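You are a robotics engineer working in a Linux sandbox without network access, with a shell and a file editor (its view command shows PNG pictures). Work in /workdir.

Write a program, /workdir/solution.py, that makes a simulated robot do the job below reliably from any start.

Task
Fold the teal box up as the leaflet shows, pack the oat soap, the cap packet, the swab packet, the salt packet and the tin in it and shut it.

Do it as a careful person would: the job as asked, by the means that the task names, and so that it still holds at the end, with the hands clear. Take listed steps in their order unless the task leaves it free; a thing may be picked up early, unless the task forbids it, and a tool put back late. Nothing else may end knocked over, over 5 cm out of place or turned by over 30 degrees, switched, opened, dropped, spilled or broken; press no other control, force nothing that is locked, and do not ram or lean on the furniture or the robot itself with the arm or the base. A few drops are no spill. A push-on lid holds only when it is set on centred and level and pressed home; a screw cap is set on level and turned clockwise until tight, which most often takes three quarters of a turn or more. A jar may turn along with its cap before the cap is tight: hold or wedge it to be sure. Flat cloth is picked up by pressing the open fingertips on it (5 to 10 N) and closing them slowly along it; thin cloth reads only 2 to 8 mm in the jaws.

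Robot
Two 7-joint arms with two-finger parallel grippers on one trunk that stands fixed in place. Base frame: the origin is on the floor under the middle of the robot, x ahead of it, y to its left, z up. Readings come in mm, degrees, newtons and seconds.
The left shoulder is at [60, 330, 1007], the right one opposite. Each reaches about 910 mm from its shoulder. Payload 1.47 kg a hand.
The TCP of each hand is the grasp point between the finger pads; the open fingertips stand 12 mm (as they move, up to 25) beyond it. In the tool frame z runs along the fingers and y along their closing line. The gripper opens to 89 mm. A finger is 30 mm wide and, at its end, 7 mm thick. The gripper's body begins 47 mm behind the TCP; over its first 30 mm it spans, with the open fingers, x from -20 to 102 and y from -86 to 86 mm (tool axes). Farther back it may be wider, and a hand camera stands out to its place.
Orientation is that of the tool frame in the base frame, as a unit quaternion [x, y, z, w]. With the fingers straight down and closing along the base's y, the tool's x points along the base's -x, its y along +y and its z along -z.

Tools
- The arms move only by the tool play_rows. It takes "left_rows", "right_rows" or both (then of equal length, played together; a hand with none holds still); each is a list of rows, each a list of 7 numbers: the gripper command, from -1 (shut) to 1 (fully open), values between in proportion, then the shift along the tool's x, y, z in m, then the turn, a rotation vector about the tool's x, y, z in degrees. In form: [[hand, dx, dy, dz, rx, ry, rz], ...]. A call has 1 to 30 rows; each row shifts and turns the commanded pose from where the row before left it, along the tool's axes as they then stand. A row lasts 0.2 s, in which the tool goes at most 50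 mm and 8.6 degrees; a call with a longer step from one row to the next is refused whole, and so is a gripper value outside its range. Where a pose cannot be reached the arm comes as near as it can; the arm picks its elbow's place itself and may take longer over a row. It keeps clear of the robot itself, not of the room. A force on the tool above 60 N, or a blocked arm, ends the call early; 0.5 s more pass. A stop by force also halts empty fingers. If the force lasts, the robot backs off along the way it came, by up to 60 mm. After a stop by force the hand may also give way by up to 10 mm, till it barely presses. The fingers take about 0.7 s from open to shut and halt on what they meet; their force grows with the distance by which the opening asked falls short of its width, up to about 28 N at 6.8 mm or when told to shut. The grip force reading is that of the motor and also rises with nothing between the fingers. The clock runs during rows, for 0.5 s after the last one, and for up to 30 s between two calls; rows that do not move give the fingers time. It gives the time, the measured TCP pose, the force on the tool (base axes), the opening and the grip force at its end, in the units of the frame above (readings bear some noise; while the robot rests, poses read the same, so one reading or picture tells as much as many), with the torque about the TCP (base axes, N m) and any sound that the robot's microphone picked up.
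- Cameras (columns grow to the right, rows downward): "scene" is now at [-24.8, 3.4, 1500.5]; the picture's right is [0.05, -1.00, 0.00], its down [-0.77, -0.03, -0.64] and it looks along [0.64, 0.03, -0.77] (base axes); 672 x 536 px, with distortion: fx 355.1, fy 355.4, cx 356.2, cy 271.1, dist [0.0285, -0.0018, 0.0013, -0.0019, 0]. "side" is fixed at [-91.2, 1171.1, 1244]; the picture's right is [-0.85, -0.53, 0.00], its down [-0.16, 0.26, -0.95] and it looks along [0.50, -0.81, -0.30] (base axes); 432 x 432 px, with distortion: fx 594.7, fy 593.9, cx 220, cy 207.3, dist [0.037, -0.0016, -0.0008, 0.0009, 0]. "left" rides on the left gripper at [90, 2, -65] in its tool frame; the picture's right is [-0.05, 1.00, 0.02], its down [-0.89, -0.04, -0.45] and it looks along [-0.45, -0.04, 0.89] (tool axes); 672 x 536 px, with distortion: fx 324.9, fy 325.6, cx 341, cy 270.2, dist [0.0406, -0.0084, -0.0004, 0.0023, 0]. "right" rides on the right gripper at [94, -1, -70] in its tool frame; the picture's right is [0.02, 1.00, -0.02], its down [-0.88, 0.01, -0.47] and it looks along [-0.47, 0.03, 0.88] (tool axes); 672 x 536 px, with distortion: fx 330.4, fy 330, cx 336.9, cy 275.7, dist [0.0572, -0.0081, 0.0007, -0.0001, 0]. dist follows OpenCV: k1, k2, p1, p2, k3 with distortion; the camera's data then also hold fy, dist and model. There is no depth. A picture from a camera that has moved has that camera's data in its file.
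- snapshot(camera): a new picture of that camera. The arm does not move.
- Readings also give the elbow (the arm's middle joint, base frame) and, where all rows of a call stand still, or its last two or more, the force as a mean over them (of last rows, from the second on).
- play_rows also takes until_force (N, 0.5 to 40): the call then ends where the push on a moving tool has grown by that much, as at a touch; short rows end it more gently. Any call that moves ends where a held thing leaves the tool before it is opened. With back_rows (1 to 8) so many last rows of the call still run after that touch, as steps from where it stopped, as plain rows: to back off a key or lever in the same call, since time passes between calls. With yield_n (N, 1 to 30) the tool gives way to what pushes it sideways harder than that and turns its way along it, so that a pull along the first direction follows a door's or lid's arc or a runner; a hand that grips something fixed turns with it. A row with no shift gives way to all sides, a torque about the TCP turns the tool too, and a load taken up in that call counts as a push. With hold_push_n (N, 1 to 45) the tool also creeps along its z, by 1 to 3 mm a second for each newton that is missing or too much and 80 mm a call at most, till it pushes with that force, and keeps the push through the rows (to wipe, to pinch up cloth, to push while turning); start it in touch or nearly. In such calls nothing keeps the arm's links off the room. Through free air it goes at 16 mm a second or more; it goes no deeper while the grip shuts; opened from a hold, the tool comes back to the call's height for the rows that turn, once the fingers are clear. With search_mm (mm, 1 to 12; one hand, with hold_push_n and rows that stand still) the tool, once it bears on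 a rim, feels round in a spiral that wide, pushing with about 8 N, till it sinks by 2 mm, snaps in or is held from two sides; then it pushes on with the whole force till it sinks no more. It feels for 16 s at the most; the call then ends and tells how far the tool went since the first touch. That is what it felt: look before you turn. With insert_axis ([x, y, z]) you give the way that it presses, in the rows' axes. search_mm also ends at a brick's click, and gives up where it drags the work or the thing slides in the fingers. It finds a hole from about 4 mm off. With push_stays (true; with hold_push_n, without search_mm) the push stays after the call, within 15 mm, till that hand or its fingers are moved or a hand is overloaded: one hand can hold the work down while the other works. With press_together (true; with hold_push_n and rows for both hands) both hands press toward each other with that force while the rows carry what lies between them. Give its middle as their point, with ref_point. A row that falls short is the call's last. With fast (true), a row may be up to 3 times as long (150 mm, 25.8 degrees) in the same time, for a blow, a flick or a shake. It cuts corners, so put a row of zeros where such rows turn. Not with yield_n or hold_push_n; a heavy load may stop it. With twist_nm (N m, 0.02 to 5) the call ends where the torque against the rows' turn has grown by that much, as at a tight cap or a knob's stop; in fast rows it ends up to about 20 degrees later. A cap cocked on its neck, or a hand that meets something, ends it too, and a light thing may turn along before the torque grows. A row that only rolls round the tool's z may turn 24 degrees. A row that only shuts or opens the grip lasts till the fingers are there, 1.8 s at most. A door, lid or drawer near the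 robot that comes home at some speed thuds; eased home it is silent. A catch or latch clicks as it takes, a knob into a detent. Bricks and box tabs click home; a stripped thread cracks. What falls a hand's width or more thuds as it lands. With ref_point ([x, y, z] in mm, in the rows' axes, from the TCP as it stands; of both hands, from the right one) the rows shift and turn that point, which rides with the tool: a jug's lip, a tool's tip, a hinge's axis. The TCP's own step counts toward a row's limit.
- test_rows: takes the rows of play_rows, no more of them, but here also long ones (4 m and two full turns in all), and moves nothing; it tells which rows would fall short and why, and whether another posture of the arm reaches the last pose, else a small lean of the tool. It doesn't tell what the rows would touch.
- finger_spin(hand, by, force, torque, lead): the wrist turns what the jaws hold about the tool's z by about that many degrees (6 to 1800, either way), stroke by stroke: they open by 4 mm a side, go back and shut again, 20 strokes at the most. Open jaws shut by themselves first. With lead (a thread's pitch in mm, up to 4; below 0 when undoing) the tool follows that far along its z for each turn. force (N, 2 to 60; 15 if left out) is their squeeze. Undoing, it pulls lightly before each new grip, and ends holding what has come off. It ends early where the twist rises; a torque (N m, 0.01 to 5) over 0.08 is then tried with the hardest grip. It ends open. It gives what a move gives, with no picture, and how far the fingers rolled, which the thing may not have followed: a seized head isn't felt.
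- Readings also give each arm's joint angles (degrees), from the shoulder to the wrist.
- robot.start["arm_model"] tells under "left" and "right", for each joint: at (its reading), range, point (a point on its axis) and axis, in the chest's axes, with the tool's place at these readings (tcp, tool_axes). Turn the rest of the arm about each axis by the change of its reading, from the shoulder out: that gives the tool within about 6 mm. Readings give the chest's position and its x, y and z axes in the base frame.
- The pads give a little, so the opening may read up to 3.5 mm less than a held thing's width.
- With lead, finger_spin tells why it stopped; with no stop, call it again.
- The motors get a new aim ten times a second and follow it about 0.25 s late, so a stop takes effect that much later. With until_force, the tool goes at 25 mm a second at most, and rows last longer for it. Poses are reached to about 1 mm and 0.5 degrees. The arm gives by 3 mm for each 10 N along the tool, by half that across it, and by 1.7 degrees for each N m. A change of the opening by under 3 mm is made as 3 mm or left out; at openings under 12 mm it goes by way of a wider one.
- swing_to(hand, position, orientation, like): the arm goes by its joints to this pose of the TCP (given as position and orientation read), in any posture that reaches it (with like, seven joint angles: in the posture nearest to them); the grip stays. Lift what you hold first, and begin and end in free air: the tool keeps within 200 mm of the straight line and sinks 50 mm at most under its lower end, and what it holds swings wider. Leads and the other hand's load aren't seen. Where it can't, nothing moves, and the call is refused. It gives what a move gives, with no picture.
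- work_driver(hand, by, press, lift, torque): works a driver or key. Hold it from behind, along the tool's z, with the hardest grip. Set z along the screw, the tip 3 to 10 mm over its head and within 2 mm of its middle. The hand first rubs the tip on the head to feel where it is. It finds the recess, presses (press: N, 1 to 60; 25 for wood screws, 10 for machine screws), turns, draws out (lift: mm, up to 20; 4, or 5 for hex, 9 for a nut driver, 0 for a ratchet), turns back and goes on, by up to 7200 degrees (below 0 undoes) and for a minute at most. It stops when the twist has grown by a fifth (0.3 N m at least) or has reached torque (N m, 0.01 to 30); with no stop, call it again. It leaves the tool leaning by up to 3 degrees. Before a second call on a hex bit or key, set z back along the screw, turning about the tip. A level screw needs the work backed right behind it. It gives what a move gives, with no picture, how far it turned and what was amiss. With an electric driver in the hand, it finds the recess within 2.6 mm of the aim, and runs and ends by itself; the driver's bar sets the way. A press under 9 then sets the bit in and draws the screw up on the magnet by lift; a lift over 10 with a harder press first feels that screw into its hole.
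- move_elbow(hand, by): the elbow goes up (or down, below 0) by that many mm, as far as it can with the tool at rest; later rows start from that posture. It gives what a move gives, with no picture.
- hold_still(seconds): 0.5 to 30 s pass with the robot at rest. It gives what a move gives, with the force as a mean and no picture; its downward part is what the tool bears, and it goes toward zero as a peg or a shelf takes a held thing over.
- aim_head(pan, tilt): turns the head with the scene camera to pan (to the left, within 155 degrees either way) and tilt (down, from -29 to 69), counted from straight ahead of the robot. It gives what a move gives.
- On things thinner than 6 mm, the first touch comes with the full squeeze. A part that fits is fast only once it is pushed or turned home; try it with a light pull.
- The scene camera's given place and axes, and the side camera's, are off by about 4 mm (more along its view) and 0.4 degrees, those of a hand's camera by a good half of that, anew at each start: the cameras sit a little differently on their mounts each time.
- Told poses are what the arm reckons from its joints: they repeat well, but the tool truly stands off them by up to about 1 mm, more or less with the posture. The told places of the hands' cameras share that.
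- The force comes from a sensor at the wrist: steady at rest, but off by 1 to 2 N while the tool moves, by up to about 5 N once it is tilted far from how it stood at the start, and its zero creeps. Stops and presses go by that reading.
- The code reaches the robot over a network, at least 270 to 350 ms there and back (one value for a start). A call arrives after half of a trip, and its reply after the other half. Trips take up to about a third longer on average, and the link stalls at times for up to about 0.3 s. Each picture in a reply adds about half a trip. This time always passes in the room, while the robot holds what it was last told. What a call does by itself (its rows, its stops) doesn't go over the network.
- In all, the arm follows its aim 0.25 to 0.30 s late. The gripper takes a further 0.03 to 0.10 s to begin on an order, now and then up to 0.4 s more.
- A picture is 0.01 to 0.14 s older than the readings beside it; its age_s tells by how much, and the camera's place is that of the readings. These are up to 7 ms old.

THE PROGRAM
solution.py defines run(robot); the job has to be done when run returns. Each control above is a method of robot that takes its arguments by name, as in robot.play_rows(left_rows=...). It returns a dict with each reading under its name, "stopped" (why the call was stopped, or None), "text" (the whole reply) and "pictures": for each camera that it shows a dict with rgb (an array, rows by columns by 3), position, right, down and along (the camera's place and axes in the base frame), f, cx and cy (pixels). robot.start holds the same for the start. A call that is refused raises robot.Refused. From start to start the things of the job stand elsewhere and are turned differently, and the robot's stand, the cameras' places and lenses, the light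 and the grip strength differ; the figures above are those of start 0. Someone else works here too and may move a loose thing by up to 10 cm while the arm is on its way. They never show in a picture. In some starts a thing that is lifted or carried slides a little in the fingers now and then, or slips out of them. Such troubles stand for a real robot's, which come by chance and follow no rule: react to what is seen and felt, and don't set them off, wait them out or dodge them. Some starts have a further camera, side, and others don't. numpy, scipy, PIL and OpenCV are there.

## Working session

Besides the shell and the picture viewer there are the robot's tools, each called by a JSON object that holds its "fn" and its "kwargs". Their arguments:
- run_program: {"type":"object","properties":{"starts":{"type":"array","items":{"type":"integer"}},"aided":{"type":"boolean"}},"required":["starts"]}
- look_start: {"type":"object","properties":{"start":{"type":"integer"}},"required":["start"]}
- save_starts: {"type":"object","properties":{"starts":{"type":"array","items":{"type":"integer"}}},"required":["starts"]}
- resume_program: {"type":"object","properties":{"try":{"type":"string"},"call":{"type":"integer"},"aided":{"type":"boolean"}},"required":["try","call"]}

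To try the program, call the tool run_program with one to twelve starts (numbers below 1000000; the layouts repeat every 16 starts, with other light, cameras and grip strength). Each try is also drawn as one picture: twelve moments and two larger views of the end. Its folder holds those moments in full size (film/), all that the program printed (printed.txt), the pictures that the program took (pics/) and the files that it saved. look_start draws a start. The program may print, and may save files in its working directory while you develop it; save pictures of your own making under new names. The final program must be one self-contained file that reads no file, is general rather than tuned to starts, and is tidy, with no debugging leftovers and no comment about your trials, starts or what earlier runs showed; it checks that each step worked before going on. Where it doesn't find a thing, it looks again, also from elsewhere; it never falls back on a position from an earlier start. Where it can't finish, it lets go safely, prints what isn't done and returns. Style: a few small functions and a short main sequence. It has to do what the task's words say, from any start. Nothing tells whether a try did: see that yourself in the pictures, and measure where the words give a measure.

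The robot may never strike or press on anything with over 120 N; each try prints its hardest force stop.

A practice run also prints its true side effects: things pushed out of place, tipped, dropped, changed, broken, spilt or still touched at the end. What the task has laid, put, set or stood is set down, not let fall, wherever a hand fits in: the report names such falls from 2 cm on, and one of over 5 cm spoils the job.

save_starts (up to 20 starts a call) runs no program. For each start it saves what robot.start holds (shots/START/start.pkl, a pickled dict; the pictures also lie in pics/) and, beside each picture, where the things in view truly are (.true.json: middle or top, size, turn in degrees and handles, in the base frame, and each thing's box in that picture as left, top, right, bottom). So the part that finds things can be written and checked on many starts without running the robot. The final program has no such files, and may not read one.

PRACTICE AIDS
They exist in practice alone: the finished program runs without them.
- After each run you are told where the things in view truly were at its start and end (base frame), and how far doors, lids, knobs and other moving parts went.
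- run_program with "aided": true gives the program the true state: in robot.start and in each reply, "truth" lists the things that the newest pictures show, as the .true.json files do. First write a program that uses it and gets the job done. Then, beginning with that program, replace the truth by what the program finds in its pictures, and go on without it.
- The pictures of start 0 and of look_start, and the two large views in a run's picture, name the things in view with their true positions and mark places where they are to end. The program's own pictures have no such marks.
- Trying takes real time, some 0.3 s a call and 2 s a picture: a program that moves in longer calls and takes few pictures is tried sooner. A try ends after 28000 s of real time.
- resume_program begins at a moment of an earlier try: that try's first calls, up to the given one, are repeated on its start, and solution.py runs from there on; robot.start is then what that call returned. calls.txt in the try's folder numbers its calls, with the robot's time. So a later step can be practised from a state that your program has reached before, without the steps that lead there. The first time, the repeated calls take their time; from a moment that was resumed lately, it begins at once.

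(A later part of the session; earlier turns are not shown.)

```bash
cd /workdir && cat src/1_core.py src/2_vision.py
```

```text
"""Fold the teal box, pack the five things in it and shut it.

Lengths are in mm, angles in degrees and forces in newtons. The box frame has its
origin in the middle of the box's floor, x pointing away from the robot and y towards
the lid. One hand pins the card while the other folds it: the "front" hand works at the
front wall's end of the blank, the "rear" hand at the lid's end.
"""
from collections import namedtuple

import cv2
import numpy as np
from scipy.optimize import least_squares, linear_sum_assignment
from scipy.spatial import KDTree
from scipy.spatial.transform import Rotation as Rot


class Trouble(Exception):
    """A step did not work out."""


def vec(*values):
    return np.array(values, float)


def ray(angle):
    return vec(np.cos(np.radians(angle)), np.sin(np.radians(angle)))


def bearing(v):
    return float(np.degrees(np.arctan2(v[1], v[0])))


def nearest(angle, to, period=360):
    return to + (angle - to + period / 2) % period - period / 2


def spin(axis, angle):
    return Rot.from_rotvec(np.multiply(axis, angle), degrees=True)


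def steps(start, end, size):
    return np.linspace(start, end, 2 + int(abs(end - start) / size))


def blend(keys, count):
    """Rows of numbers that lead through the keys in so many steps each."""
    return [row for a, b in zip(keys, keys[1:]) for row in np.linspace(a, b, count + 1)[1:]]


# ---------------------------------------------------------------- arms

UP = vec(0, 0, 1)
TIP = vec(0, 0, 24.3)       # middle of the shut fingers' end, in the tool frame
TOE = vec(15, 0, 24.3)      # its edge on the camera's side
HEEL = vec(-15, 0, 24.3)    # its other edge
LENS = vec(92, 0, -67)
LENS_TILT = 27
FAST, SLOW = 45, 11         # mm a row, in free air and near things

# The tool, turned by `turn`, has its point `at` on `point`; it gets there at `pace`.
Pose = namedtuple('Pose', 'point turn at gap pace', defaults=(TIP, 0, SLOW))


def tool(heading, lean=0, towards=0):
    """Fingers down, the camera on the side `heading`, the wrist leaning `towards`."""
    return spin(vec(*ray(towards + 90), 0), lean) * spin(UP, heading) * spin((1, 0, 0), 180)


def lean_and_heading(turn):
    shaft = -turn.apply(UP)
    lean = vec(*ray(bearing(shaft) + 90), 0) * np.degrees(np.arccos(np.clip(shaft[2], -1, 1)))
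    return lean, bearing((spin(lean, -1) * turn).apply((1, 0, 0)))


def finger_length(gap):
    return float(np.interp(gap, (0, 11, 22, 44, 67, 89), (24.3, 25.1, 24.9, 23.3, 19.2, 12)))


class Arm:
    """One arm, with the pose that it was last told to take."""

    def __init__(self, rig, name):
        self.rig, self.name = rig, name
        self.side = 1 if name == 'left' else -1
        self.shoulder = vec(60, 330 * self.side, 1007)
        self.gap = self.read('finger_gap')
        self.sync()

    def read(self, key):
        return self.rig.reply[f'{self.name}_{key}']

    def force(self):
        return vec(*self.read('force'))

    def where(self, at=TIP):
        return self.read('position') + Rot.from_quat(self.read('orientation')).apply(at)

    def sync(self):
        self.tcp, self.turn = vec(*self.read('position')), Rot.from_quat(self.read('orientation'))

    def stretch(self, tcp, turn):
        """Distance from the shoulder to the wrist's bending joint."""
        offset = turn.inv().apply(tcp - self.shoulder) - 247 * UP
        return np.hypot(np.hypot(*offset[:2]) - 76, offset[2])

    def resolve(self, pose):
        """TCP and turn for a pose, leaning towards the shoulder where the reach needs it."""
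        axis = vec(*ray(bearing(pose.point - self.shoulder) - 90), 0)
        for lean in np.arange(0, 45, .5):
            turn = spin(axis, lean) * pose.turn
            tcp = pose.point - turn.apply(pose.at)
            if self.stretch(tcp, turn) < 637:
                break
        return tcp, turn

    def route(self, poses):
        """The poses, filled in to one (tcp, turn, gap) a row."""
        forearm = self.where(-247 * UP) - self.read('elbow')
        tcp, (lean, heading) = self.tcp, lean_and_heading(self.turn)
        heading = nearest(heading, bearing(forearm) + self.side * self.read('joint angles')[6])
        route = []
        for pose in poses:
            goal, turn = self.resolve(pose)
            to_lean, to_heading = lean_and_heading(turn)
            to_heading = nearest(to_heading, heading)
            if abs(to_heading - heading) > 40:    # go round the way that the wrist allows
                to_heading = nearest(to_heading, bearing(goal - self.shoulder) - 10 * self.side)
            swing = np.hypot(np.linalg.norm(to_lean - lean), to_heading - heading)
            count = int(max(np.linalg.norm(goal - tcp) / pose.pace, swing / 7.2)) + 1
            for f in np.arange(1, count + 1) / count:
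                turn = spin(lean + f * (to_lean - lean), 1) * tool(heading + f * (to_heading - heading))
                route.append((tcp + f * (goal - tcp), turn, pose.gap))
            tcp, lean, heading = goal, to_lean, to_heading
        return route

    def row(self, tcp, turn, gap):
        shift = self.turn.inv().apply(tcp - self.tcp) / 1000
        roll = (self.turn.inv() * turn).as_rotvec(degrees=True)
        self.tcp, self.turn, self.gap = tcp, turn, gap
        return [float(v) for v in (np.clip(gap / 44.4 - 1, -1, 1), *shift, *roll)]

    def moved(self, shift=0, **changes):
        """The present pose, shifted."""
        return Pose(self.tcp + shift, self.turn, 0 * UP, self.gap)._replace(**changes)

    def follow(self, *poses, **options):
        return self.rig.follow({self: poses}, **options)

    def feel_to(self, pose):
        """Go to a pose gently; nothing ought to be in the way."""
        if self.follow(pose, until_force=5):
            raise Trouble('the fingers met something on their way')

    def give(self, force):
        """How far the arm yields to a force on the tool."""
        out = self.tcp - self.shoulder
        span, axes = np.hypot(*out[:2]), spin(UP, bearing(out))
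        compliance = vec((550, 0, .48 * span), (0, 1.65 * span, 0), (.48 * span, 0, 1.13 * span))
        return axes.apply(compliance @ axes.inv().apply(force) / 1000)

    def bear(self, force, dwell=0):
        """Shift the aim by as much as brings the force on the tool to this one."""
        self.follow(self.moved(-self.give(force - self.force()), pace=3.5), dwell=dwell)

    def press(self, newtons):
        """Bear down on what is under the fingers."""
        for _ in range(4):
            self.bear(newtons * UP)
            if self.force()[2] > .8 * newtons:
                return
        raise Trouble('the fingers found nothing to press on')

    def settle(self, pose):
        """Go to a pose in free air by the joints, with the elbow up."""
        tcp, turn = self.resolve(pose)
        out = bearing(tcp - self.shoulder)
        roll = nearest(lean_and_heading(turn)[1] - out, -10 * self.side)
        self.rig.reply = self.rig.robot.swing_to(
            hand=self.name, position=tcp.tolist(), orientation=turn.as_quat().tolist(),
            like=[-self.side * out, 0, 0, 115, 0, 65, self.side * roll])
        self.rig.wait()
        self.sync()

    def park(self):
        rest = Pose(vec(330, 560 * self.side, 1050), tool(0))
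        if np.linalg.norm(self.where() - rest.point) > 5:
            self.settle(rest)


class Rig:
    """The robot, with its latest readings."""

    def __init__(self, robot):
        self.robot = robot
        self.wait()
        self.arms = self.left, self.right = Arm(self, 'left'), Arm(self, 'right')
        self.clicks = 0
        self.camera_errors = {name: np.zeros(7) for name in ('left', 'right', 'scene')}

    def wait(self, seconds=.5):
        self.reply = self.robot.hold_still(seconds=seconds)

    def follow(self, plans, dwell=0, **options):
        """Lead arms through their poses together. Tells whether a wanted touch ended it."""
        routes = {arm: arm.route(poses) for arm, poses in plans.items()}
        count = max(map(len, routes.values())) + int(dwell * 5)
        for first in range(0, count, 30):
            part = range(first, min(count, first + 30))
            rows = {f'{arm.name}_rows': [arm.row(*route[min(i, len(route) - 1)]) for i in part]
                    for arm, route in routes.items()}
            self.reply = self.robot.play_rows(**rows, **options)
            self.clicks += self.reply['text'].count('click')
            stop = self.reply['stopped']
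            if stop or 'out of reach' in self.reply['text']:
                for arm in self.arms if stop else routes:
                    arm.sync()
                if stop and 'until_force' in options:
                    return True
                raise Trouble(stop or 'a pose is out of reach')
        return False

    def look(self, camera):
        picture = self.robot.snapshot(camera=camera)['pictures'][camera]
        return View(picture, self.camera_errors[camera])


# ---------------------------------------------------------------- cameras


class Frame(namedtuple('Frame', 'origin yaw flip', defaults=(0, 1))):
    """A level frame; with flip -1 its y axis is mirrored."""

    @property
    def axes(self):
        return spin(UP, self.yaw).as_matrix() * (1, self.flip, 1)

    def world(self, points):
        return self.origin + np.asarray(points, float) @ self.axes.T

    def local(self, points):
        return (points - self.origin) @ self.axes

    def moved(self, shift, turn=0):
        return Frame(self.world(shift), self.yaw + self.flip * turn, self.flip)

    def pose(self, point, turn, at=TIP, gap=0, pace=SLOW):
        mirror = (1, self.flip, 1)
        return Pose(self.world(point), Rot.from_matrix(self.axes @ turn.as_matrix() * mirror), at * mirror, gap, pace)

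    def grid(self, xs, ys):
        return self.world(np.stack(np.meshgrid(xs, ys, 0, indexing='ij'), -1)[:, :, 0])


class View:
    """A picture, and its camera corrected by an error: shift, turn and zoom."""

    def __init__(self, picture, error):
        self.picture, self.error = picture, error
        self.rgb = cv2.GaussianBlur(picture['rgb'].astype(np.float32), (0, 0), .7)
        red, green, blue = cv2.split(self.rgb + 1)
        self.tint = np.dstack([red - blue, 2 * green - red - blue]) / (red + green + blue)[..., None]

    def lines(self):
        """The edges in the picture, as complex numbers: their strength and twice their direction."""
        light = np.log(self.rgb + 20)
        runs = cv2.Sobel(light, -1, 0, 1) - 1j * cv2.Sobel(light, -1, 1, 0)
        strength = np.linalg.norm(runs, axis=2) + 1e-6
        return np.pad(((runs ** 2).sum(2) * np.tanh(2 * strength) / strength ** 2)[4:-4, 4:-4], 4)

    def edges(self):
        return abs(self.lines())

    def project(self, points):
        camera = self.picture
        axes = spin(self.error[3:6], 1).as_matrix() @ vec(camera['right'], camera['down'], camera['along'])
        seen = (points - camera['position']) @ axes.T + self.error[:3]
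        flat = seen[..., :2] / np.maximum(seen[..., 2:], 1)
        k1, k2, p1, p2, _ = camera['dist']
        square = np.minimum((flat ** 2).sum(-1, keepdims=True), 3)
        scale = 1 + self.error[6] + k1 * square + k2 * square ** 2 + 2 * np.clip(flat, -2, 2) @ vec([p2], [p1])
        return (flat * scale + square * (p2, p1)) * (camera['f'], camera['fy']) + (camera['cx'], camera['cy'])

    def sample(self, image, points):
        return pick(image, self.project(points))

    def cover(self, faces):
        """The part of the picture that these faces take up."""
        mask = np.zeros(self.rgb.shape[:2], np.float32)
        for face in faces:
            cv2.fillPoly(mask, [np.int32(np.clip(self.project(face), -5000, 5000) * 16)], 1, shift=4)
        return mask


def pick(image, pixels):
    return cv2.remap(image, np.float32(np.clip(pixels, -9, 9999)), None, cv2.INTER_LINEAR,
                     borderMode=cv2.BORDER_REPLICATE)


def rectangle(length, width):
    return vec((1, 1, 0), (-1, 1, 0), (-1, -1, 0), (1, -1, 0)) * (length / 2, width / 2, 0)


def rim(faces, spacing):
    """Points along the faces' edges, and the edges' directions there."""
    edges = [(a, b - a) for face in faces for a, b in zip(face, np.roll(face, -1, 0))]
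    marks = [(a + f * run, run / np.linalg.norm(run)) for a, run in edges
             for f in steps(0, 1, spacing / np.linalg.norm(run))[1:-1]]
    return np.swapaxes(marks, 0, 1)


def match(plan, cell, faces, yaws, border):
    """Per cell of a top view: how well the faces stand out there, and at which yaw."""
    half = int((np.linalg.norm(np.vstack(faces), axis=1).max() + border) / cell) + 1
    scores = []
    for yaw in yaws:
        inside = np.zeros((2 * half + 1,) * 2, np.uint8)
        for face in faces:
            corners = spin(UP, yaw).apply(face)[:, 1::-1] / cell + half
            cv2.fillPoly(inside, [np.int32(corners * 16)], 1, shift=4)
        around = (cv2.distanceTransform(1 - inside, cv2.DIST_L2, 3) * cell <= border) - inside
        scores.append(cv2.filter2D(plan, -1, inside / inside.sum() - around / around.sum()))
    return np.max(scores, 0), np.asarray(yaws)[np.argmax(scores, 0)]


def best(scores):
    return np.unravel_index(np.argmax(scores), np.shape(scores))


def trace(view, image, frame, faces, reach):
    """Points of the faces' silhouette, its normals, and where the image falls off along them."""
    points, runs = rim(faces, 4)
    pixels = view.project(frame.world(points))
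    normals = (view.project(frame.world(points + runs)) - pixels) @ vec((0, 1), (-1, 0))
    normals /= np.linalg.norm(normals, axis=1, keepdims=True) + 1e-9
    offsets = np.arange(-reach - 2, reach + 2.1, .25)
    cover = pick(view.cover(map(frame.world, faces)), pixels[:, None] + normals[:, None] * vec([-2.5], [2.5]))
    facing = cover[:, 0] - cover[:, 1]
    normals *= np.sign(facing)[:, None]
    profile = pick(image, pixels[:, None] + normals[:, None] * offsets[:, None])
    falls = profile[:, :-12] - profile[:, 12:] + profile[:, 4:-8] - profile[:, 8:-4]
    found = offsets[6:-6][falls.argmax(1)]
    good = (abs(facing) > .9) & (abs(found) < reach) & np.all((pixels > 4) & (pixels < vec(*image.shape[::-1]) - 5), 1)
    good &= falls.max(1) > .3 * np.percentile(image, 99.5)
    return points[good], normals[good], (pixels + found[:, None] * normals)[good]


def misfits(views, traces, frame):
    return np.concatenate([((view.project(frame.world(points)) - found) * normals).sum(1)
                           for view, (points, normals, found) in zip(views, traces)])


def align(views, images, frame, faces, errors=(), find_height=False):
    """The frame in which the faces fit the views, and how many rim points agree.

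    The camera errors that are given are adjusted along with it.
    """
    def apply(guess):
        for error, share in zip(errors, guess[4:].reshape(-1, 7)):
            error[:] = share * (2.5, 2.5, 2.5, .25, .25, .25, .007)
        return frame.moved(guess[:3] * (1, 1, find_height), guess[3])

    def residuals(guess):
        return np.r_[np.arctan(misfits(views, traces, apply(guess))), .05 * guess[:4], 2 * guess[4:]]

    guess = np.zeros(4 + 7 * len(errors))
    for reach in 16, 8, 4, 2.5:
        traces = [trace(view, image, frame, faces, reach) for view, image in zip(views, images)]
        guess = least_squares(residuals, np.r_[0, 0, 0, 0, guess[4:]], method='lm', ftol=1e-5).x
        frame = apply(guess)
    return frame, int((abs(misfits(views, traces, frame)) < 1.5).sum())
```

```bash
cd /workdir && cat src/3_box.py src/4_table.py
```

```text
# ---------------------------------------------------------------- the box

CARD = 1.6
DESK_HEIGHT = 750           # only where the search begins
Panel = namedtuple('Panel', 'parent hinge out length corners')


def panel(parent, hinge, out, *profile):
    """A panel of the flat blank; its profile is (depth, from, to) from the hinge outward."""
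    frame = Frame(vec(*hinge, 0), out)
    corners = [(depth, start, 0) for depth, start, _ in profile] + [(depth, end, 0) for depth, _, end in profile[::-1]]
    return Panel(parent, frame.origin, out, profile[-1][0], frame.world(corners))


def mirrored(right, parent):
    return Panel(parent, right.hinge * (-1, 1, 1), 180 - right.out, right.length, right.corners * (-1, 1, 1))


PANELS = {
    'floor': panel(None, (0, -88.3), 90, (0, -83.4, 83.4), (174.3, -83.4, 83.4)),
    'far side': panel('floor', (83.4, 0), 0, (0, -85.8, 83.6), (53.1, -85.8, 83.6)),
    'far front ear': panel('far side', (83.4, -85.8), -90, (0, 1, 52.4), (38, 1, 52.4), (58.5, 1, 42)),
    'far back ear': panel('far side', (83.4, 83.6), 90, (0, -52.4, -1), (38, -52.4, -1), (58.5, -42, -1)),
    'front wall': panel('floor', (0, -88.3), -90, (0, -83.4, 83.4), (54, -83.4, 83.4)),
    'wall top': panel('front wall', (0, -142.3), -90, (0, -80.3, 80.3), (4.9, -80.3, 80.3)),
    'inner wall': panel('wall top', (0, -147.2), -90, (0, -80.3, 80.3), (51.5, -78, 78)),
    'back wall': panel('floor', (0, 86), 90, (0, -83.4, 83.4), (54.1, -83.4, 83.4)),
    'lid': panel('back wall', (0, 140.1), 90, (0, -80.3, 80.3), (166.7, -80.3, 80.3)),
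    'far wing': panel('lid', (80.3, 0), 0, (0, 146, 301.5), (10, 148, 298), (19, 153, 295), (30, 167, 291),
                      (46.2, 197, 285.5)),
    'flap': panel('lid', (0, 306.8), 90, (0, -75, 75), (46.2, -64, 64)),
}
PANELS.update({name.replace('far', 'near'): mirrored(far, far.parent.replace('far', 'near'))
               for name, far in PANELS.items() if 'far' in name})


def creases(name):
    """The panels whose creases lie between a panel and the floor."""
    return [] if name == 'floor' else [name, *creases(PANELS[name].parent)]


def box_faces(angles, names=PANELS):
    """The corners of the panels, with the creases at these angles."""
    faces = []
    for name in names:
        face = PANELS[name].corners
        for crease in creases(name):
            part = PANELS[crease]
            face = part.hinge + spin(vec(*ray(part.out - 90), 0), angles.get(crease, 0)).apply(face - part.hinge)
        faces.append(face)
    return faces


def tealness(view):
    teal = view.rgb @ np.float32((-1, .6, .4))
    return np.clip(teal + 15, 0, None) / (np.percentile(teal, 99) + 16)


def find_box(view, frame, angles):
    """The rough place of the box, anywhere on the table, from a single view."""
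    lens = view.picture['position'] - frame.origin
    faces = [frame.world(face) - frame.origin for face in box_faces(angles)]
    shadows = [lens + (face - lens) * lens[2] / (lens[2] - face[:, 2:]) for face in faces]
    grid = Frame(frame.origin * UP).grid(np.arange(100, 1100, 6), np.arange(-700, 700, 6))
    scores, turns = match(view.sample(tealness(view), grid), 6, shadows, range(-180, 180, 3), 25)
    spot = best(scores)
    if scores[spot] < .35:
        raise Trouble('the box is not in view')
    return Frame(grid[spot], frame.yaw + turns[spot], frame.flip)


def likeness(view, shapes):
    """For each list of faces: how well the view shows their edges, with teal inside."""
    lines = view.lines()
    lines, scores = cv2.GaussianBlur(np.dstack([lines.real, lines.imag]), (0, 0), 1.2), []
    for faces in shapes:
        points, runs = rim(faces, 3)[:, None]
        run = np.exp(2j * np.angle((view.project(points + runs) - view.project(points)) @ (1, 1j)))
        inside = view.sample(view.rgb, rim([.85 * face + .15 * face.mean(0) for face in faces], 5)[:1])
        scores.append(np.mean((view.sample(lines, points) @ (1, 1j) / run).real) - np.mean(inside @ (1, -.7, 0) > 15))
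    return vec(*scores)


class Box:
    """The box on the table: its frame, the angles of its creases and the hands' roles."""

    def __init__(self, rig, frame):
        self.rig, self.frame, self.angles = rig, frame, {}
        self.rear, self.front = rig.arms[::frame.flip]
        self.overfold = dict.fromkeys(PANELS, 0)

    def pose(self, *details, **more):
        return self.frame.pose(*details, **more)

    def locate(self, leeway=np.inf):
        """Fit the frame to what the cameras show now."""
        views = [self.rig.look(camera) for camera in ('scene', 'left', 'right')]
        frame, agreeing = align(views, [*map(tealness, views)], self.frame, box_faces(self.angles))
        note('locate', agreeing, 'moved', self.frame.local(frame.origin)[:2], round(frame.yaw - self.frame.yaw, 1), 'err', *terr(frame))
        if agreeing < 200 or np.linalg.norm(frame.origin - self.frame.origin) > leeway:
            raise Trouble('the box has moved')
        self.frame = frame
        return views

    def overlook(self):
        """Locate the box with both hands looking in from above its ends."""
        for arm, end in (self.front, -1), (self.rear, 1):
            self.stand_by(arm, 0, 215)
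        return self.locate()

    def search(self):
        for arm in self.rig.arms:
            self.lift(arm, 230)
            arm.park()
        self.frame = find_box(self.rig.look('scene'), self.frame, self.angles)
        self.overlook()

    def measure(self, name, views):
        """The angle of a panel's crease that fits the views best."""
        moving, angles = [other for other in PANELS if name in creases(other)], np.arange(-30, 130, 1.5)
        shapes = [[*map(self.frame.world, box_faces({**self.angles, name: angle}, moving))] for angle in angles]
        self.angles[name] = angles[np.argmax(sum(likeness(view, shapes) for view in views))]
        note('measure', name, self.angles[name], '|', tstr(), 'err', *terr(self.frame))
        return self.angles[name]

    def check(self, arm, name, wanted, slack=10):
        """Look at a fold from two heights; if it is short, the next try folds it further."""
        views = []
        for height in 110, 170:
            self.lift(arm, height)
            views.append(self.rig.look(arm.name))
        lack = wanted - self.measure(name, views)
        if lack > slack:
            self.overfold[name] += 6 * (lack < 30)
            raise Trouble(f'the {name} sprang back too far')

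    def lift(self, arm, height=110):
        rise = height - self.frame.local(arm.tcp + arm.turn.apply(TIP))[2]
        if rise > 20:
            eased = arm.give(1.2 * arm.force()) * (np.linalg.norm(arm.force()) > 5)
            arm.follow(arm.moved(eased, pace=6), arm.moved(eased + 10 * UP), arm.moved(eased + rise * UP, pace=FAST))

    def stand_by(self, arm, heading=None, distance=330):
        """Take a hand back to its own end of the box."""
        end = 1 if arm is self.rear else -1
        rest = self.pose((0, 75 + distance * end, 240), tool(90 * end if heading is None else heading))
        if self.frame.local(arm.where())[2] < 200:
            self.lift(arm, 130)
            arm.follow(arm.moved(rest.point - arm.where(), pace=FAST))
        arm.settle(rest)

    def visit(self, arm, pose, height=110):
        """Come down to a pose from above."""
        self.lift(arm, height)
        arm.follow(*[pose._replace(point=vec(*pose.point[:2], self.frame.origin[2] + level), pace=FAST)
                     for level in (height, height - 30)])
        arm.feel_to(pose)

    def pin(self, arm, x, y, lean=28):
        """Hold the card down with shut fingers, leaning away from the other hand."""
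        away = 90 if arm is self.rear else -90
        self.visit(arm, self.pose((x, y, 4), tool(away, lean, away), TOE))
        arm.press(32)
        self.locate(10)


# ---------------------------------------------------------------- the table and the things

LEAFLET = vec((0, 214, 0), (0, -214, 0), (154, -214, 261), (154, 214, 261))
THING_HEIGHT = 19

# A thing's usual size, its tint and how far the light may shift that.
Kind = namedtuple('Kind', 'length width tint spread')
KINDS = {
    'cap packet': Kind(50, 50, (.11, -.12), .13),
    'tin': Kind(45, 45, (.38, -.08), .22),
    'swab packet': Kind(76, 34, (.035, .005), .11),
    'oat soap': Kind(63, 43, (.24, .12), .15),
    'salt packet': Kind(56, 40, (-.015, -.16), .13),
}


def find_table(scene, close_views, height):
    """A frame on the table's near edge, and how far the table goes to either side."""
    depths, along, finds = np.arange(210, 650.), np.arange(-560, 560, 10), []
    edges = {view: view.edges() * (cv2.dilate(tealness(view), np.ones((7, 7))) < .5) for view in (scene, *close_views)}
    for yaw in np.arange(-16, 16, .25):
        frame = Frame(height * UP, yaw)
        lines = [view.sample(image, frame.grid(depths, along)).mean(1) for view, image in edges.items()]
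        scores = lines[0] * np.mean(lines[1:], 0)
        finds.append((scores.max(), depths[scores.argmax()], yaw))
    _, depth, yaw = max(finds)
    table = Frame(height * UP, yaw).moved((depth, 0, 0))
    sides = []
    for across in np.arange(-400, -860, -2), np.arange(400, 860, 2):
        lines = np.percentile(scene.sample(edges[scene], table.grid(np.arange(20, 500, 10), across)), 25, 0)
        sides.append(across[np.argmax(lines > .3 * lines.max() + .7 * np.median(lines[:50]))])
    return table, sides


def find_leaflet(view, table):
    edges, points = cv2.GaussianBlur(view.edges(), (0, 0), 1), rim([LEAFLET], 25)[0]
    places = table.grid(np.arange(260, 520, 5), np.arange(-400, 400, 5)).reshape(-1, 1, 3)
    yaws = np.arange(-30, 31, 1.5)
    turn, place = best([view.sample(edges, places + spin(UP, yaw).apply(points)).mean(1) for yaw in yaws])
    return Frame(places[place, 0], yaws[turn])


Thing = namedtuple('Thing', 'score name frame length width')


def spot_thing(view, name, centre, radius):
    """Where four edges of the thing's size close round its colour, near a point of the table."""
    kind, span, finds = KINDS[name], np.arange(-radius, radius), []
    light = np.log(view.rgb + 20)

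    def mean(image, length, width):
        return cv2.blur(image, (int(width) | 1, int(length) | 1))

    for yaw in range(-90, 90, 3):
        grid = Frame(centre, yaw).grid(span, span)
        pixels = view.project(grid + THING_HEIGHT * UP)
        slopes = [np.linalg.norm(slope, axis=2) for slope in np.gradient(pick(light, pixels), axis=(0, 1))]
        straight = .4 if name == 'tin' else .85
        ends = mean(np.tanh(15 * slopes[0]), 0, straight * kind.width)
        sides = mean(np.tanh(15 * slopes[1]), straight * kind.length, 0)
        tint = mean(pick(view.tint, pixels), .7 * kind.length, .7 * kind.width)
        fullness = np.clip(tint @ kind.tint / np.dot(kind.tint, kind.tint), .6, 1.1)    # bright light pales it
        colour = np.exp(-((tint - fullness[..., None] * kind.tint) ** 2).sum(2) / kind.spread ** 2)
        for scale in np.arange(.9, 1.11, .034):
            long, wide = (round(scale * size / 2) for size in kind[:2])
            scores = colour * (np.roll(ends, long, 0) * np.roll(ends, -long, 0)
                               * np.roll(sides, wide, 1) * np.roll(sides, -wide, 1)) ** .25
            spot = best(scores)
            finds.append(Thing(scores[spot], name, Frame(grid[spot], yaw), scale * kind.length, scale * kind.width))
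    return max(finds, key=lambda thing: thing.score)


def find_things(view, grid, hidden):
    """Rough places of the things: printed blobs on a 3 mm grid over the table, told apart by tint."""
    pixels = view.project(grid + THING_HEIGHT / 2 * UP)
    free = pick(cv2.dilate(np.maximum(hidden, tealness(view) > .5), np.ones((3, 3))), pixels) < .1
    plan = pick(view.rgb, pixels)
    tints = cv2.GaussianBlur(pick(view.tint, pixels), (0, 0), 2)
    plan[~free] = np.median(plan[free], 0)
    change = np.log((plan + 20) / (cv2.medianBlur(np.uint8(plan), 51) + 20.))
    odd = np.tanh(9 * np.linalg.norm(change - .8 * change.mean(2, keepdims=True), axis=2)) * free
    printed = cv2.GaussianBlur(pick(view.edges(), pixels) * free, (0, 0), 5)
    places, costs = [], []
    for _ in range(10):
        blobs = cv2.GaussianBlur(odd, (0, 0), 5, borderType=cv2.BORDER_CONSTANT) * printed ** .7
        spot = best(blobs)
        places.append(grid[spot])
        costs.append([np.linalg.norm(tints[spot] - kind.tint) / kind.spread - 2 * np.log(blobs[spot] + .01)
                      for kind in KINDS.values()])
        odd[np.linalg.norm(grid - grid[spot], axis=2) < 42] = 0
    return dict(zip(KINDS, vec(*places)[linear_sum_assignment(np.transpose(costs))[1]]))
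```

```bash
cd /workdir && cat src/5_fold.py
```

```text
# ---------------------------------------------------------------- folding

def slope(out, angle):
    """The direction of a panel that points `out` when flat, folded up by an angle."""
    return vec(*ray(out) * ray(angle)[0], ray(angle)[1])


def between(start, goal):
    return [start._replace(origin=start.origin + f * (goal.origin - start.origin),
                           yaw=start.yaw + f * (goal.yaw - start.yaw)) for f in np.linspace(0, 1, 15)]


def draw_near(box, station):
    """Drag the box to the station by its near side."""
    def grip(frame, gap=0):
        return frame.pose((-84.5, 30, 30), tool(90), gap=gap)

    arm, ends = box.front, vec((0, -150, 0), (0, 310, 0))
    box.overlook()
    for _ in range(4):
        if np.all(abs(station.local(box.frame.world(ends)) - ends) < (7, 20, 9)):
            return
        box.stand_by(box.rear)
        box.visit(arm, grip(box.frame, 36))
        arm.follow(grip(box.frame), dwell=1)
        arm.follow(*map(grip, between(box.frame, station)))
        arm.follow(grip(station, 36), dwell=.6)
        box.frame = station
        box.overlook()
    raise Trouble('the box does not follow the hand')


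def side_on(out, corner):
    """The turn that offers a panel the narrow side of the fingers above this corner."""
    return tool(out if corner is HEEL else out + 180, 3, out + 180)


def prise(box, arm, hinge, out, length, corner, angle=70):
    """Press the fingers' narrow side against a flat panel's edge and rub it up."""
    outward, turn = box.frame.axes @ slope(out, 0), side_on(out, corner)
    box.visit(arm, box.pose(hinge + (length + 6) * slope(out, 0) + 3 * UP, turn, corner))
    arm.follow(arm.moved(-5 * UP, pace=3))
    for _ in range(2):
        if arm.force()[2] < 2.5:
            arm.follow(arm.moved(-arm.give(4 * UP) - .5 * UP, pace=3))
    down = 5 if arm.force()[2] >= 2.5 else 0    # no table lies under an overhanging edge
    for _ in range(6):
        arm.bear(11 * outward + down * UP)
        if arm.force() @ outward - arm.force()[2] > 8.5 - down:
            break
    else:
        raise Trouble('the fingers did not catch the edge of the card')
    start = arm.tcp + arm.give(arm.force()) - length * outward

    def rub(a):
        push = box.frame.axes @ (np.interp(a, (20, 70), (12, 7)) * slope(out, a) - slope(out, a + 90))
        return arm.moved(start + box.frame.axes @ slope(out, a) * length - arm.give(push) - arm.tcp)

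    arm.follow(*map(rub, (0, 3, *steps(7, angle, 7))), dwell=.6)
    arm.follow(*[box.pose(hinge + (length + 14) * slope(out, a), turn, corner) for a in steps(angle, 8, 25)])


def push_over(box, arm, hinge, out, length, corner, angle, dwell):
    """Fold a half raised panel on from outside, far enough to make up for its springing back."""
    def pose(a, clear=0):
        reach = length * slope(out, a) - 14 * UP if a <= 90 else (length - 14) * slope(out, a) + 1.5 * UP
        return box.pose(hinge + reach + clear * slope(out, 0), side_on(out, corner), corner)

    arm.follow(pose(22, 16), *map(pose, steps(22, angle, 8)), dwell=dwell)
    arm.follow(*map(pose, steps(angle, .43 * angle, 12)))


# Where the card is pinned, where along the crease it is prised and pushed, how far, and where it is to rest.
FOLDS = {
    'near side': ((45, 55), 22, -20, 158, 90),
    'far side': ((-55, 55), 22, -20, 158, 90),
    'far wing': ((-55, 236), 268, 279, 166, 97),
    'near wing': ((55, 236), 268, 279, 166, 97),
    'flap': ((0, 228), 0, 0, 94, 50),
}


def fold_up(box, name):
    part, (pinned, prised, pushed, angle, rest) = PANELS[name], FOLDS[name]
    worker, helper, end = (box.front, box.rear, -1) if 'side' in name else (box.rear, box.front, 1)
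    corner, dwell = (HEEL, 1) if name == 'flap' else (TOE, 4.5)
    box.stand_by(worker, {0: -125 * end, 90: 90, 180: 0}[part.out])
    box.pin(helper, *pinned)
    prise(box, worker, part.hinge + (0, prised, 0), part.out, part.length, corner)
    box.angles[name] = 33
    box.locate(15)
    push_over(box, worker, part.hinge + (0, pushed, 0), part.out, part.length, corner, angle + box.overfold[name], dwell)
    box.angles.update({ear: -20 for ear in PANELS if PANELS[ear].parent == name})    # the floor bends them back
    box.check(worker, name, rest)


def fold_ear(box, name):
    """Sweep an ear inward, low and near its tip so that its side wall stays up."""
    def pose(a, clear=0):
        along, inward = ray(a)
        reach = (side * (.6 - 43 * inward + 8 * np.clip(4 * along, -1, 1) + clear), end * (43 * along + 15), 9)
        return box.pose(part.hinge + reach, tool(part.out))

    part = PANELS[name]
    side, end = np.sign(part.hinge[:2])
    worker, helper = (box.rear, box.front)[::int(end)]
    if helper.force()[2] < 15:
        box.stand_by(worker)
        box.pin(helper, 0, -45 * end, 22)
    angle = 155 + 3 * end + box.overfold[name]
    box.visit(worker, pose(0, 52))
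    worker.follow(*map(pose, steps(0, angle, 12)), dwell=2.4)
    worker.follow(*map(pose, steps(angle, 55, 15)), box.pose((45 * side, 145 * end, 60), tool(part.out), pace=25))
    box.check(worker, name, 87)


def square_side(box, name):
    """Stand a side upright again after its ears have pulled it outward."""
    away, upright = (box.pose((x * np.sign(PANELS[name].hinge[0]), 40, 30), tool(90, 15, 90)) for x in (135, 92))
    if box.front.force()[2] < 15:
        box.pin(box.front, 0, -45, 22)
    box.visit(box.rear, away)
    box.rear.follow(upright, dwell=.4)
    box.rear.follow(away)
    box.check(box.rear, name, 90, 7)


def raise_front(box):
    """Wedge the front panels up, then hold them with the inner wall level under the fingers' end."""
    arm = box.front
    prise(box, arm, vec(0, -146, 0), -90, 51.5, HEEL, 66)
    wedge = (-210, 13, 24), (-172, 13, 24), (-161, 34, 28), (-138, 60, 28), (-108, 73, 28), (-81, 74, 25), (-66, 71, 15)
    arm.follow(*[box.pose((0, y, z), tool(-90, lean, -90), HEEL) for y, z, lean in [wedge[0], *blend(wedge, 5)]], dwell=1)
    hold = (-90, 85, 20), (-150, 75, 20), (-145, 56, 20), (-128, 57, 20), (-103, 67, 20), (-80, 67, 15), (-76, 60.5, 2)
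    for y, z, lean in hold:
        arm.follow(box.pose((0, y, z), tool(-90, lean, -90), HEEL, pace=7))


def crease_wall_top(box):
    """Press on the ridge and towards the ears until the narrow top of the double wall snaps over."""
    arm = box.front
    box.stand_by(arm)
    box.pin(box.rear, 0, 55, 25)
    raise_front(box)
    slant = box.frame.axes @ (0, -.42, 1)
    arm.bear(9 * slant)
    arm.bear(12 * slant)
    ridge = arm.where()[2]
    for newtons in 24, 30, 32, 36, 40, 44:
        arm.bear(newtons * slant, dwell=.6)
        if arm.where()[2] < ridge - 3:
            break
    arm.bear(30 * slant, dwell=1.6)
    box.angles.update({'wall top': 52, 'inner wall': 45})
    box.check(arm, 'front wall', 48, 15)


def roll_front(box):
    """Close the open jaws over the double wall, which rolls the inner wall down."""
    def pose(wall, depth, lean, gap):
        point = PANELS['front wall'].hinge + (54 - depth) * slope(-90, wall) + slope(-90, wall - 90)
        return box.pose(point, tool(0, lean, -90), vec(0, max(gap, 6) / 2, finger_length(gap)), gap)

    way = (30, 0, 40, 80), (55, 12, 45, 80), (88, 12, 45, 80), (89, 14, 45, 55), (90, 34, 45, 52), \
        (90, 38, 35, 40), (90, 38, 17, 28), (90, 42, 6, 16), (90, 44, 0, 16)
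    box.visit(box.front, pose(*way[0]), 130)
    box.front.follow(*[pose(*row) for row in blend(way, 5)])
    box.front.follow(pose(90, 44, 0, 0), dwell=1)
    box.front.follow(pose(90, 42, 0, 30), dwell=.6)
    clicks = box.rig.clicks
    box.visit(box.front, box.pose((0, -86, 60), tool(-90)))
    box.front.press(25)
    note('clicks', box.rig.clicks - clicks)
    box.angles.update({'wall top': 90, 'inner wall': 90})
    box.check(box.front, 'front wall', 90)


def hold_ridge(box, newtons):
    box.visit(box.front, box.pose((0, -91, 59), tool(-90, 30, -90)))
    box.front.press(newtons)
    box.locate(8)


def behind_lid(box, way):
    """Poses behind the lid, from (angle, distance, lean) about the back wall's crease."""
    return [box.pose(PANELS['back wall'].hinge + distance * slope(90, angle), tool(90, lean, 90), HEEL, pace=14)
            for angle, distance, lean in way]


UNDER_LID = (32, 300, 28), (8, 270, 28), (7, 205, 28), (25, 185, 40), (50, 170, 50), (75, 160, 40)


def fold_back(box):
    """Crease the back wall by swinging the lid on its near wing, then push it upright."""
    def grip(angle, gap=0, up=0):
        swing = spin((1, 0, 0), angle)
        return box.pose(PANELS['back wall'].hinge + swing.apply((-78.5, 129, 18 + up)),
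                        swing * spin((0, 1, 0), 6) * tool(90, 24, 90), gap=gap)

    arm = box.rear
    box.stand_by(arm)
    hold_ridge(box, 15)
    box.visit(arm, grip(0, 36))
    arm.follow(grip(0), dwell=1)
    arm.follow(*map(grip, steps(0, 70, 4)), dwell=2)
    arm.follow(*map(grip, steps(70, 27, 4)))
    arm.follow(grip(27, 36), dwell=1)
    arm.follow(grip(27, 36, 50), *behind_lid(box, [(50, 270, 10), *UNDER_LID, (97, 160, 20)]), dwell=3)
    arm.follow(*behind_lid(box, [(70, 170, 40), (45, 190, 45), (22, 215, 35), (22, 290, 30)]))
    box.angles['back wall'] = 32
    box.measure('back wall', box.overlook())


def on_lid(angle, along, inside, wall=90):
    """A point by the lid, which has swung by an angle from lying flat."""
    return PANELS['back wall'].hinge + 54 * slope(90, wall) + along * slope(90, angle) + inside * slope(90, angle + 90)


def shut_lid(box):
    """Push the lid over, steer its flap in behind the front wall, and press it down."""
    def push(angle, along, lean):
        return box.pose(on_lid(angle, along, -1), tool(90, lean, 90), HEEL, pace=8)

    def steer(angle, flap, wall=90):
        return box.pose(on_lid(angle, *((166.7, 0) + 32 * ray(flap) + ray(flap - 90)), wall), tool(-90, 8, -90), HEEL)

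    def back_stop(y, z):
        return box.pose((0, y, z), tool(90, 5, 90), HEEL, pace=20)

    rear, front = box.rear, box.front
    box.stand_by(rear)
    hold_ridge(box, 10)
    rear.follow(*behind_lid(box, [*UNDER_LID, (90, 160, 25)]),
                *[push(a, 97 + a / 10, 25) for a in steps(90, 149, 4)])
    front.follow(front.moved(front.give(1.3 * front.force()), pace=6), box.pose((0, -160, 75), tool(-90, 30, -90)),
                 box.pose((0, -160, 160), tool(-90, 8, -90), pace=25), *[steer(150, a) for a in steps(20, 76, 10)])
    rear.follow(box.pose((0, 30, 125), tool(90, 25, 90), HEEL, pace=20), back_stop(108, 100), back_stop(108, 44),
                back_stop(89, 44)._replace(pace=5))
    way = (150, 76, 90), (152, 90, 88), (156, 100, 88), (162, 100, 88), (167, 98, 88)
    front.follow(*[steer(*row) for row in blend(way, 5)])
    rear.follow(back_stop(98, 44), back_stop(98, 95), *[push(a, 100, 10) for a in steps(158, 167, 3)])
    front.follow(front.moved(box.frame.axes @ (0, -60, 10)))
    rear.follow(*[push(a, 102, np.interp(a, (167, 178), (10, 0))) for a in steps(167, 181, 2)], dwell=3)
    rear.follow(rear.moved(30 * UP, pace=4))
    box.lift(rear, 200)
    box.angles.update(dict.fromkeys(PANELS, 90))
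    box.measure('lid', box.overlook())
```

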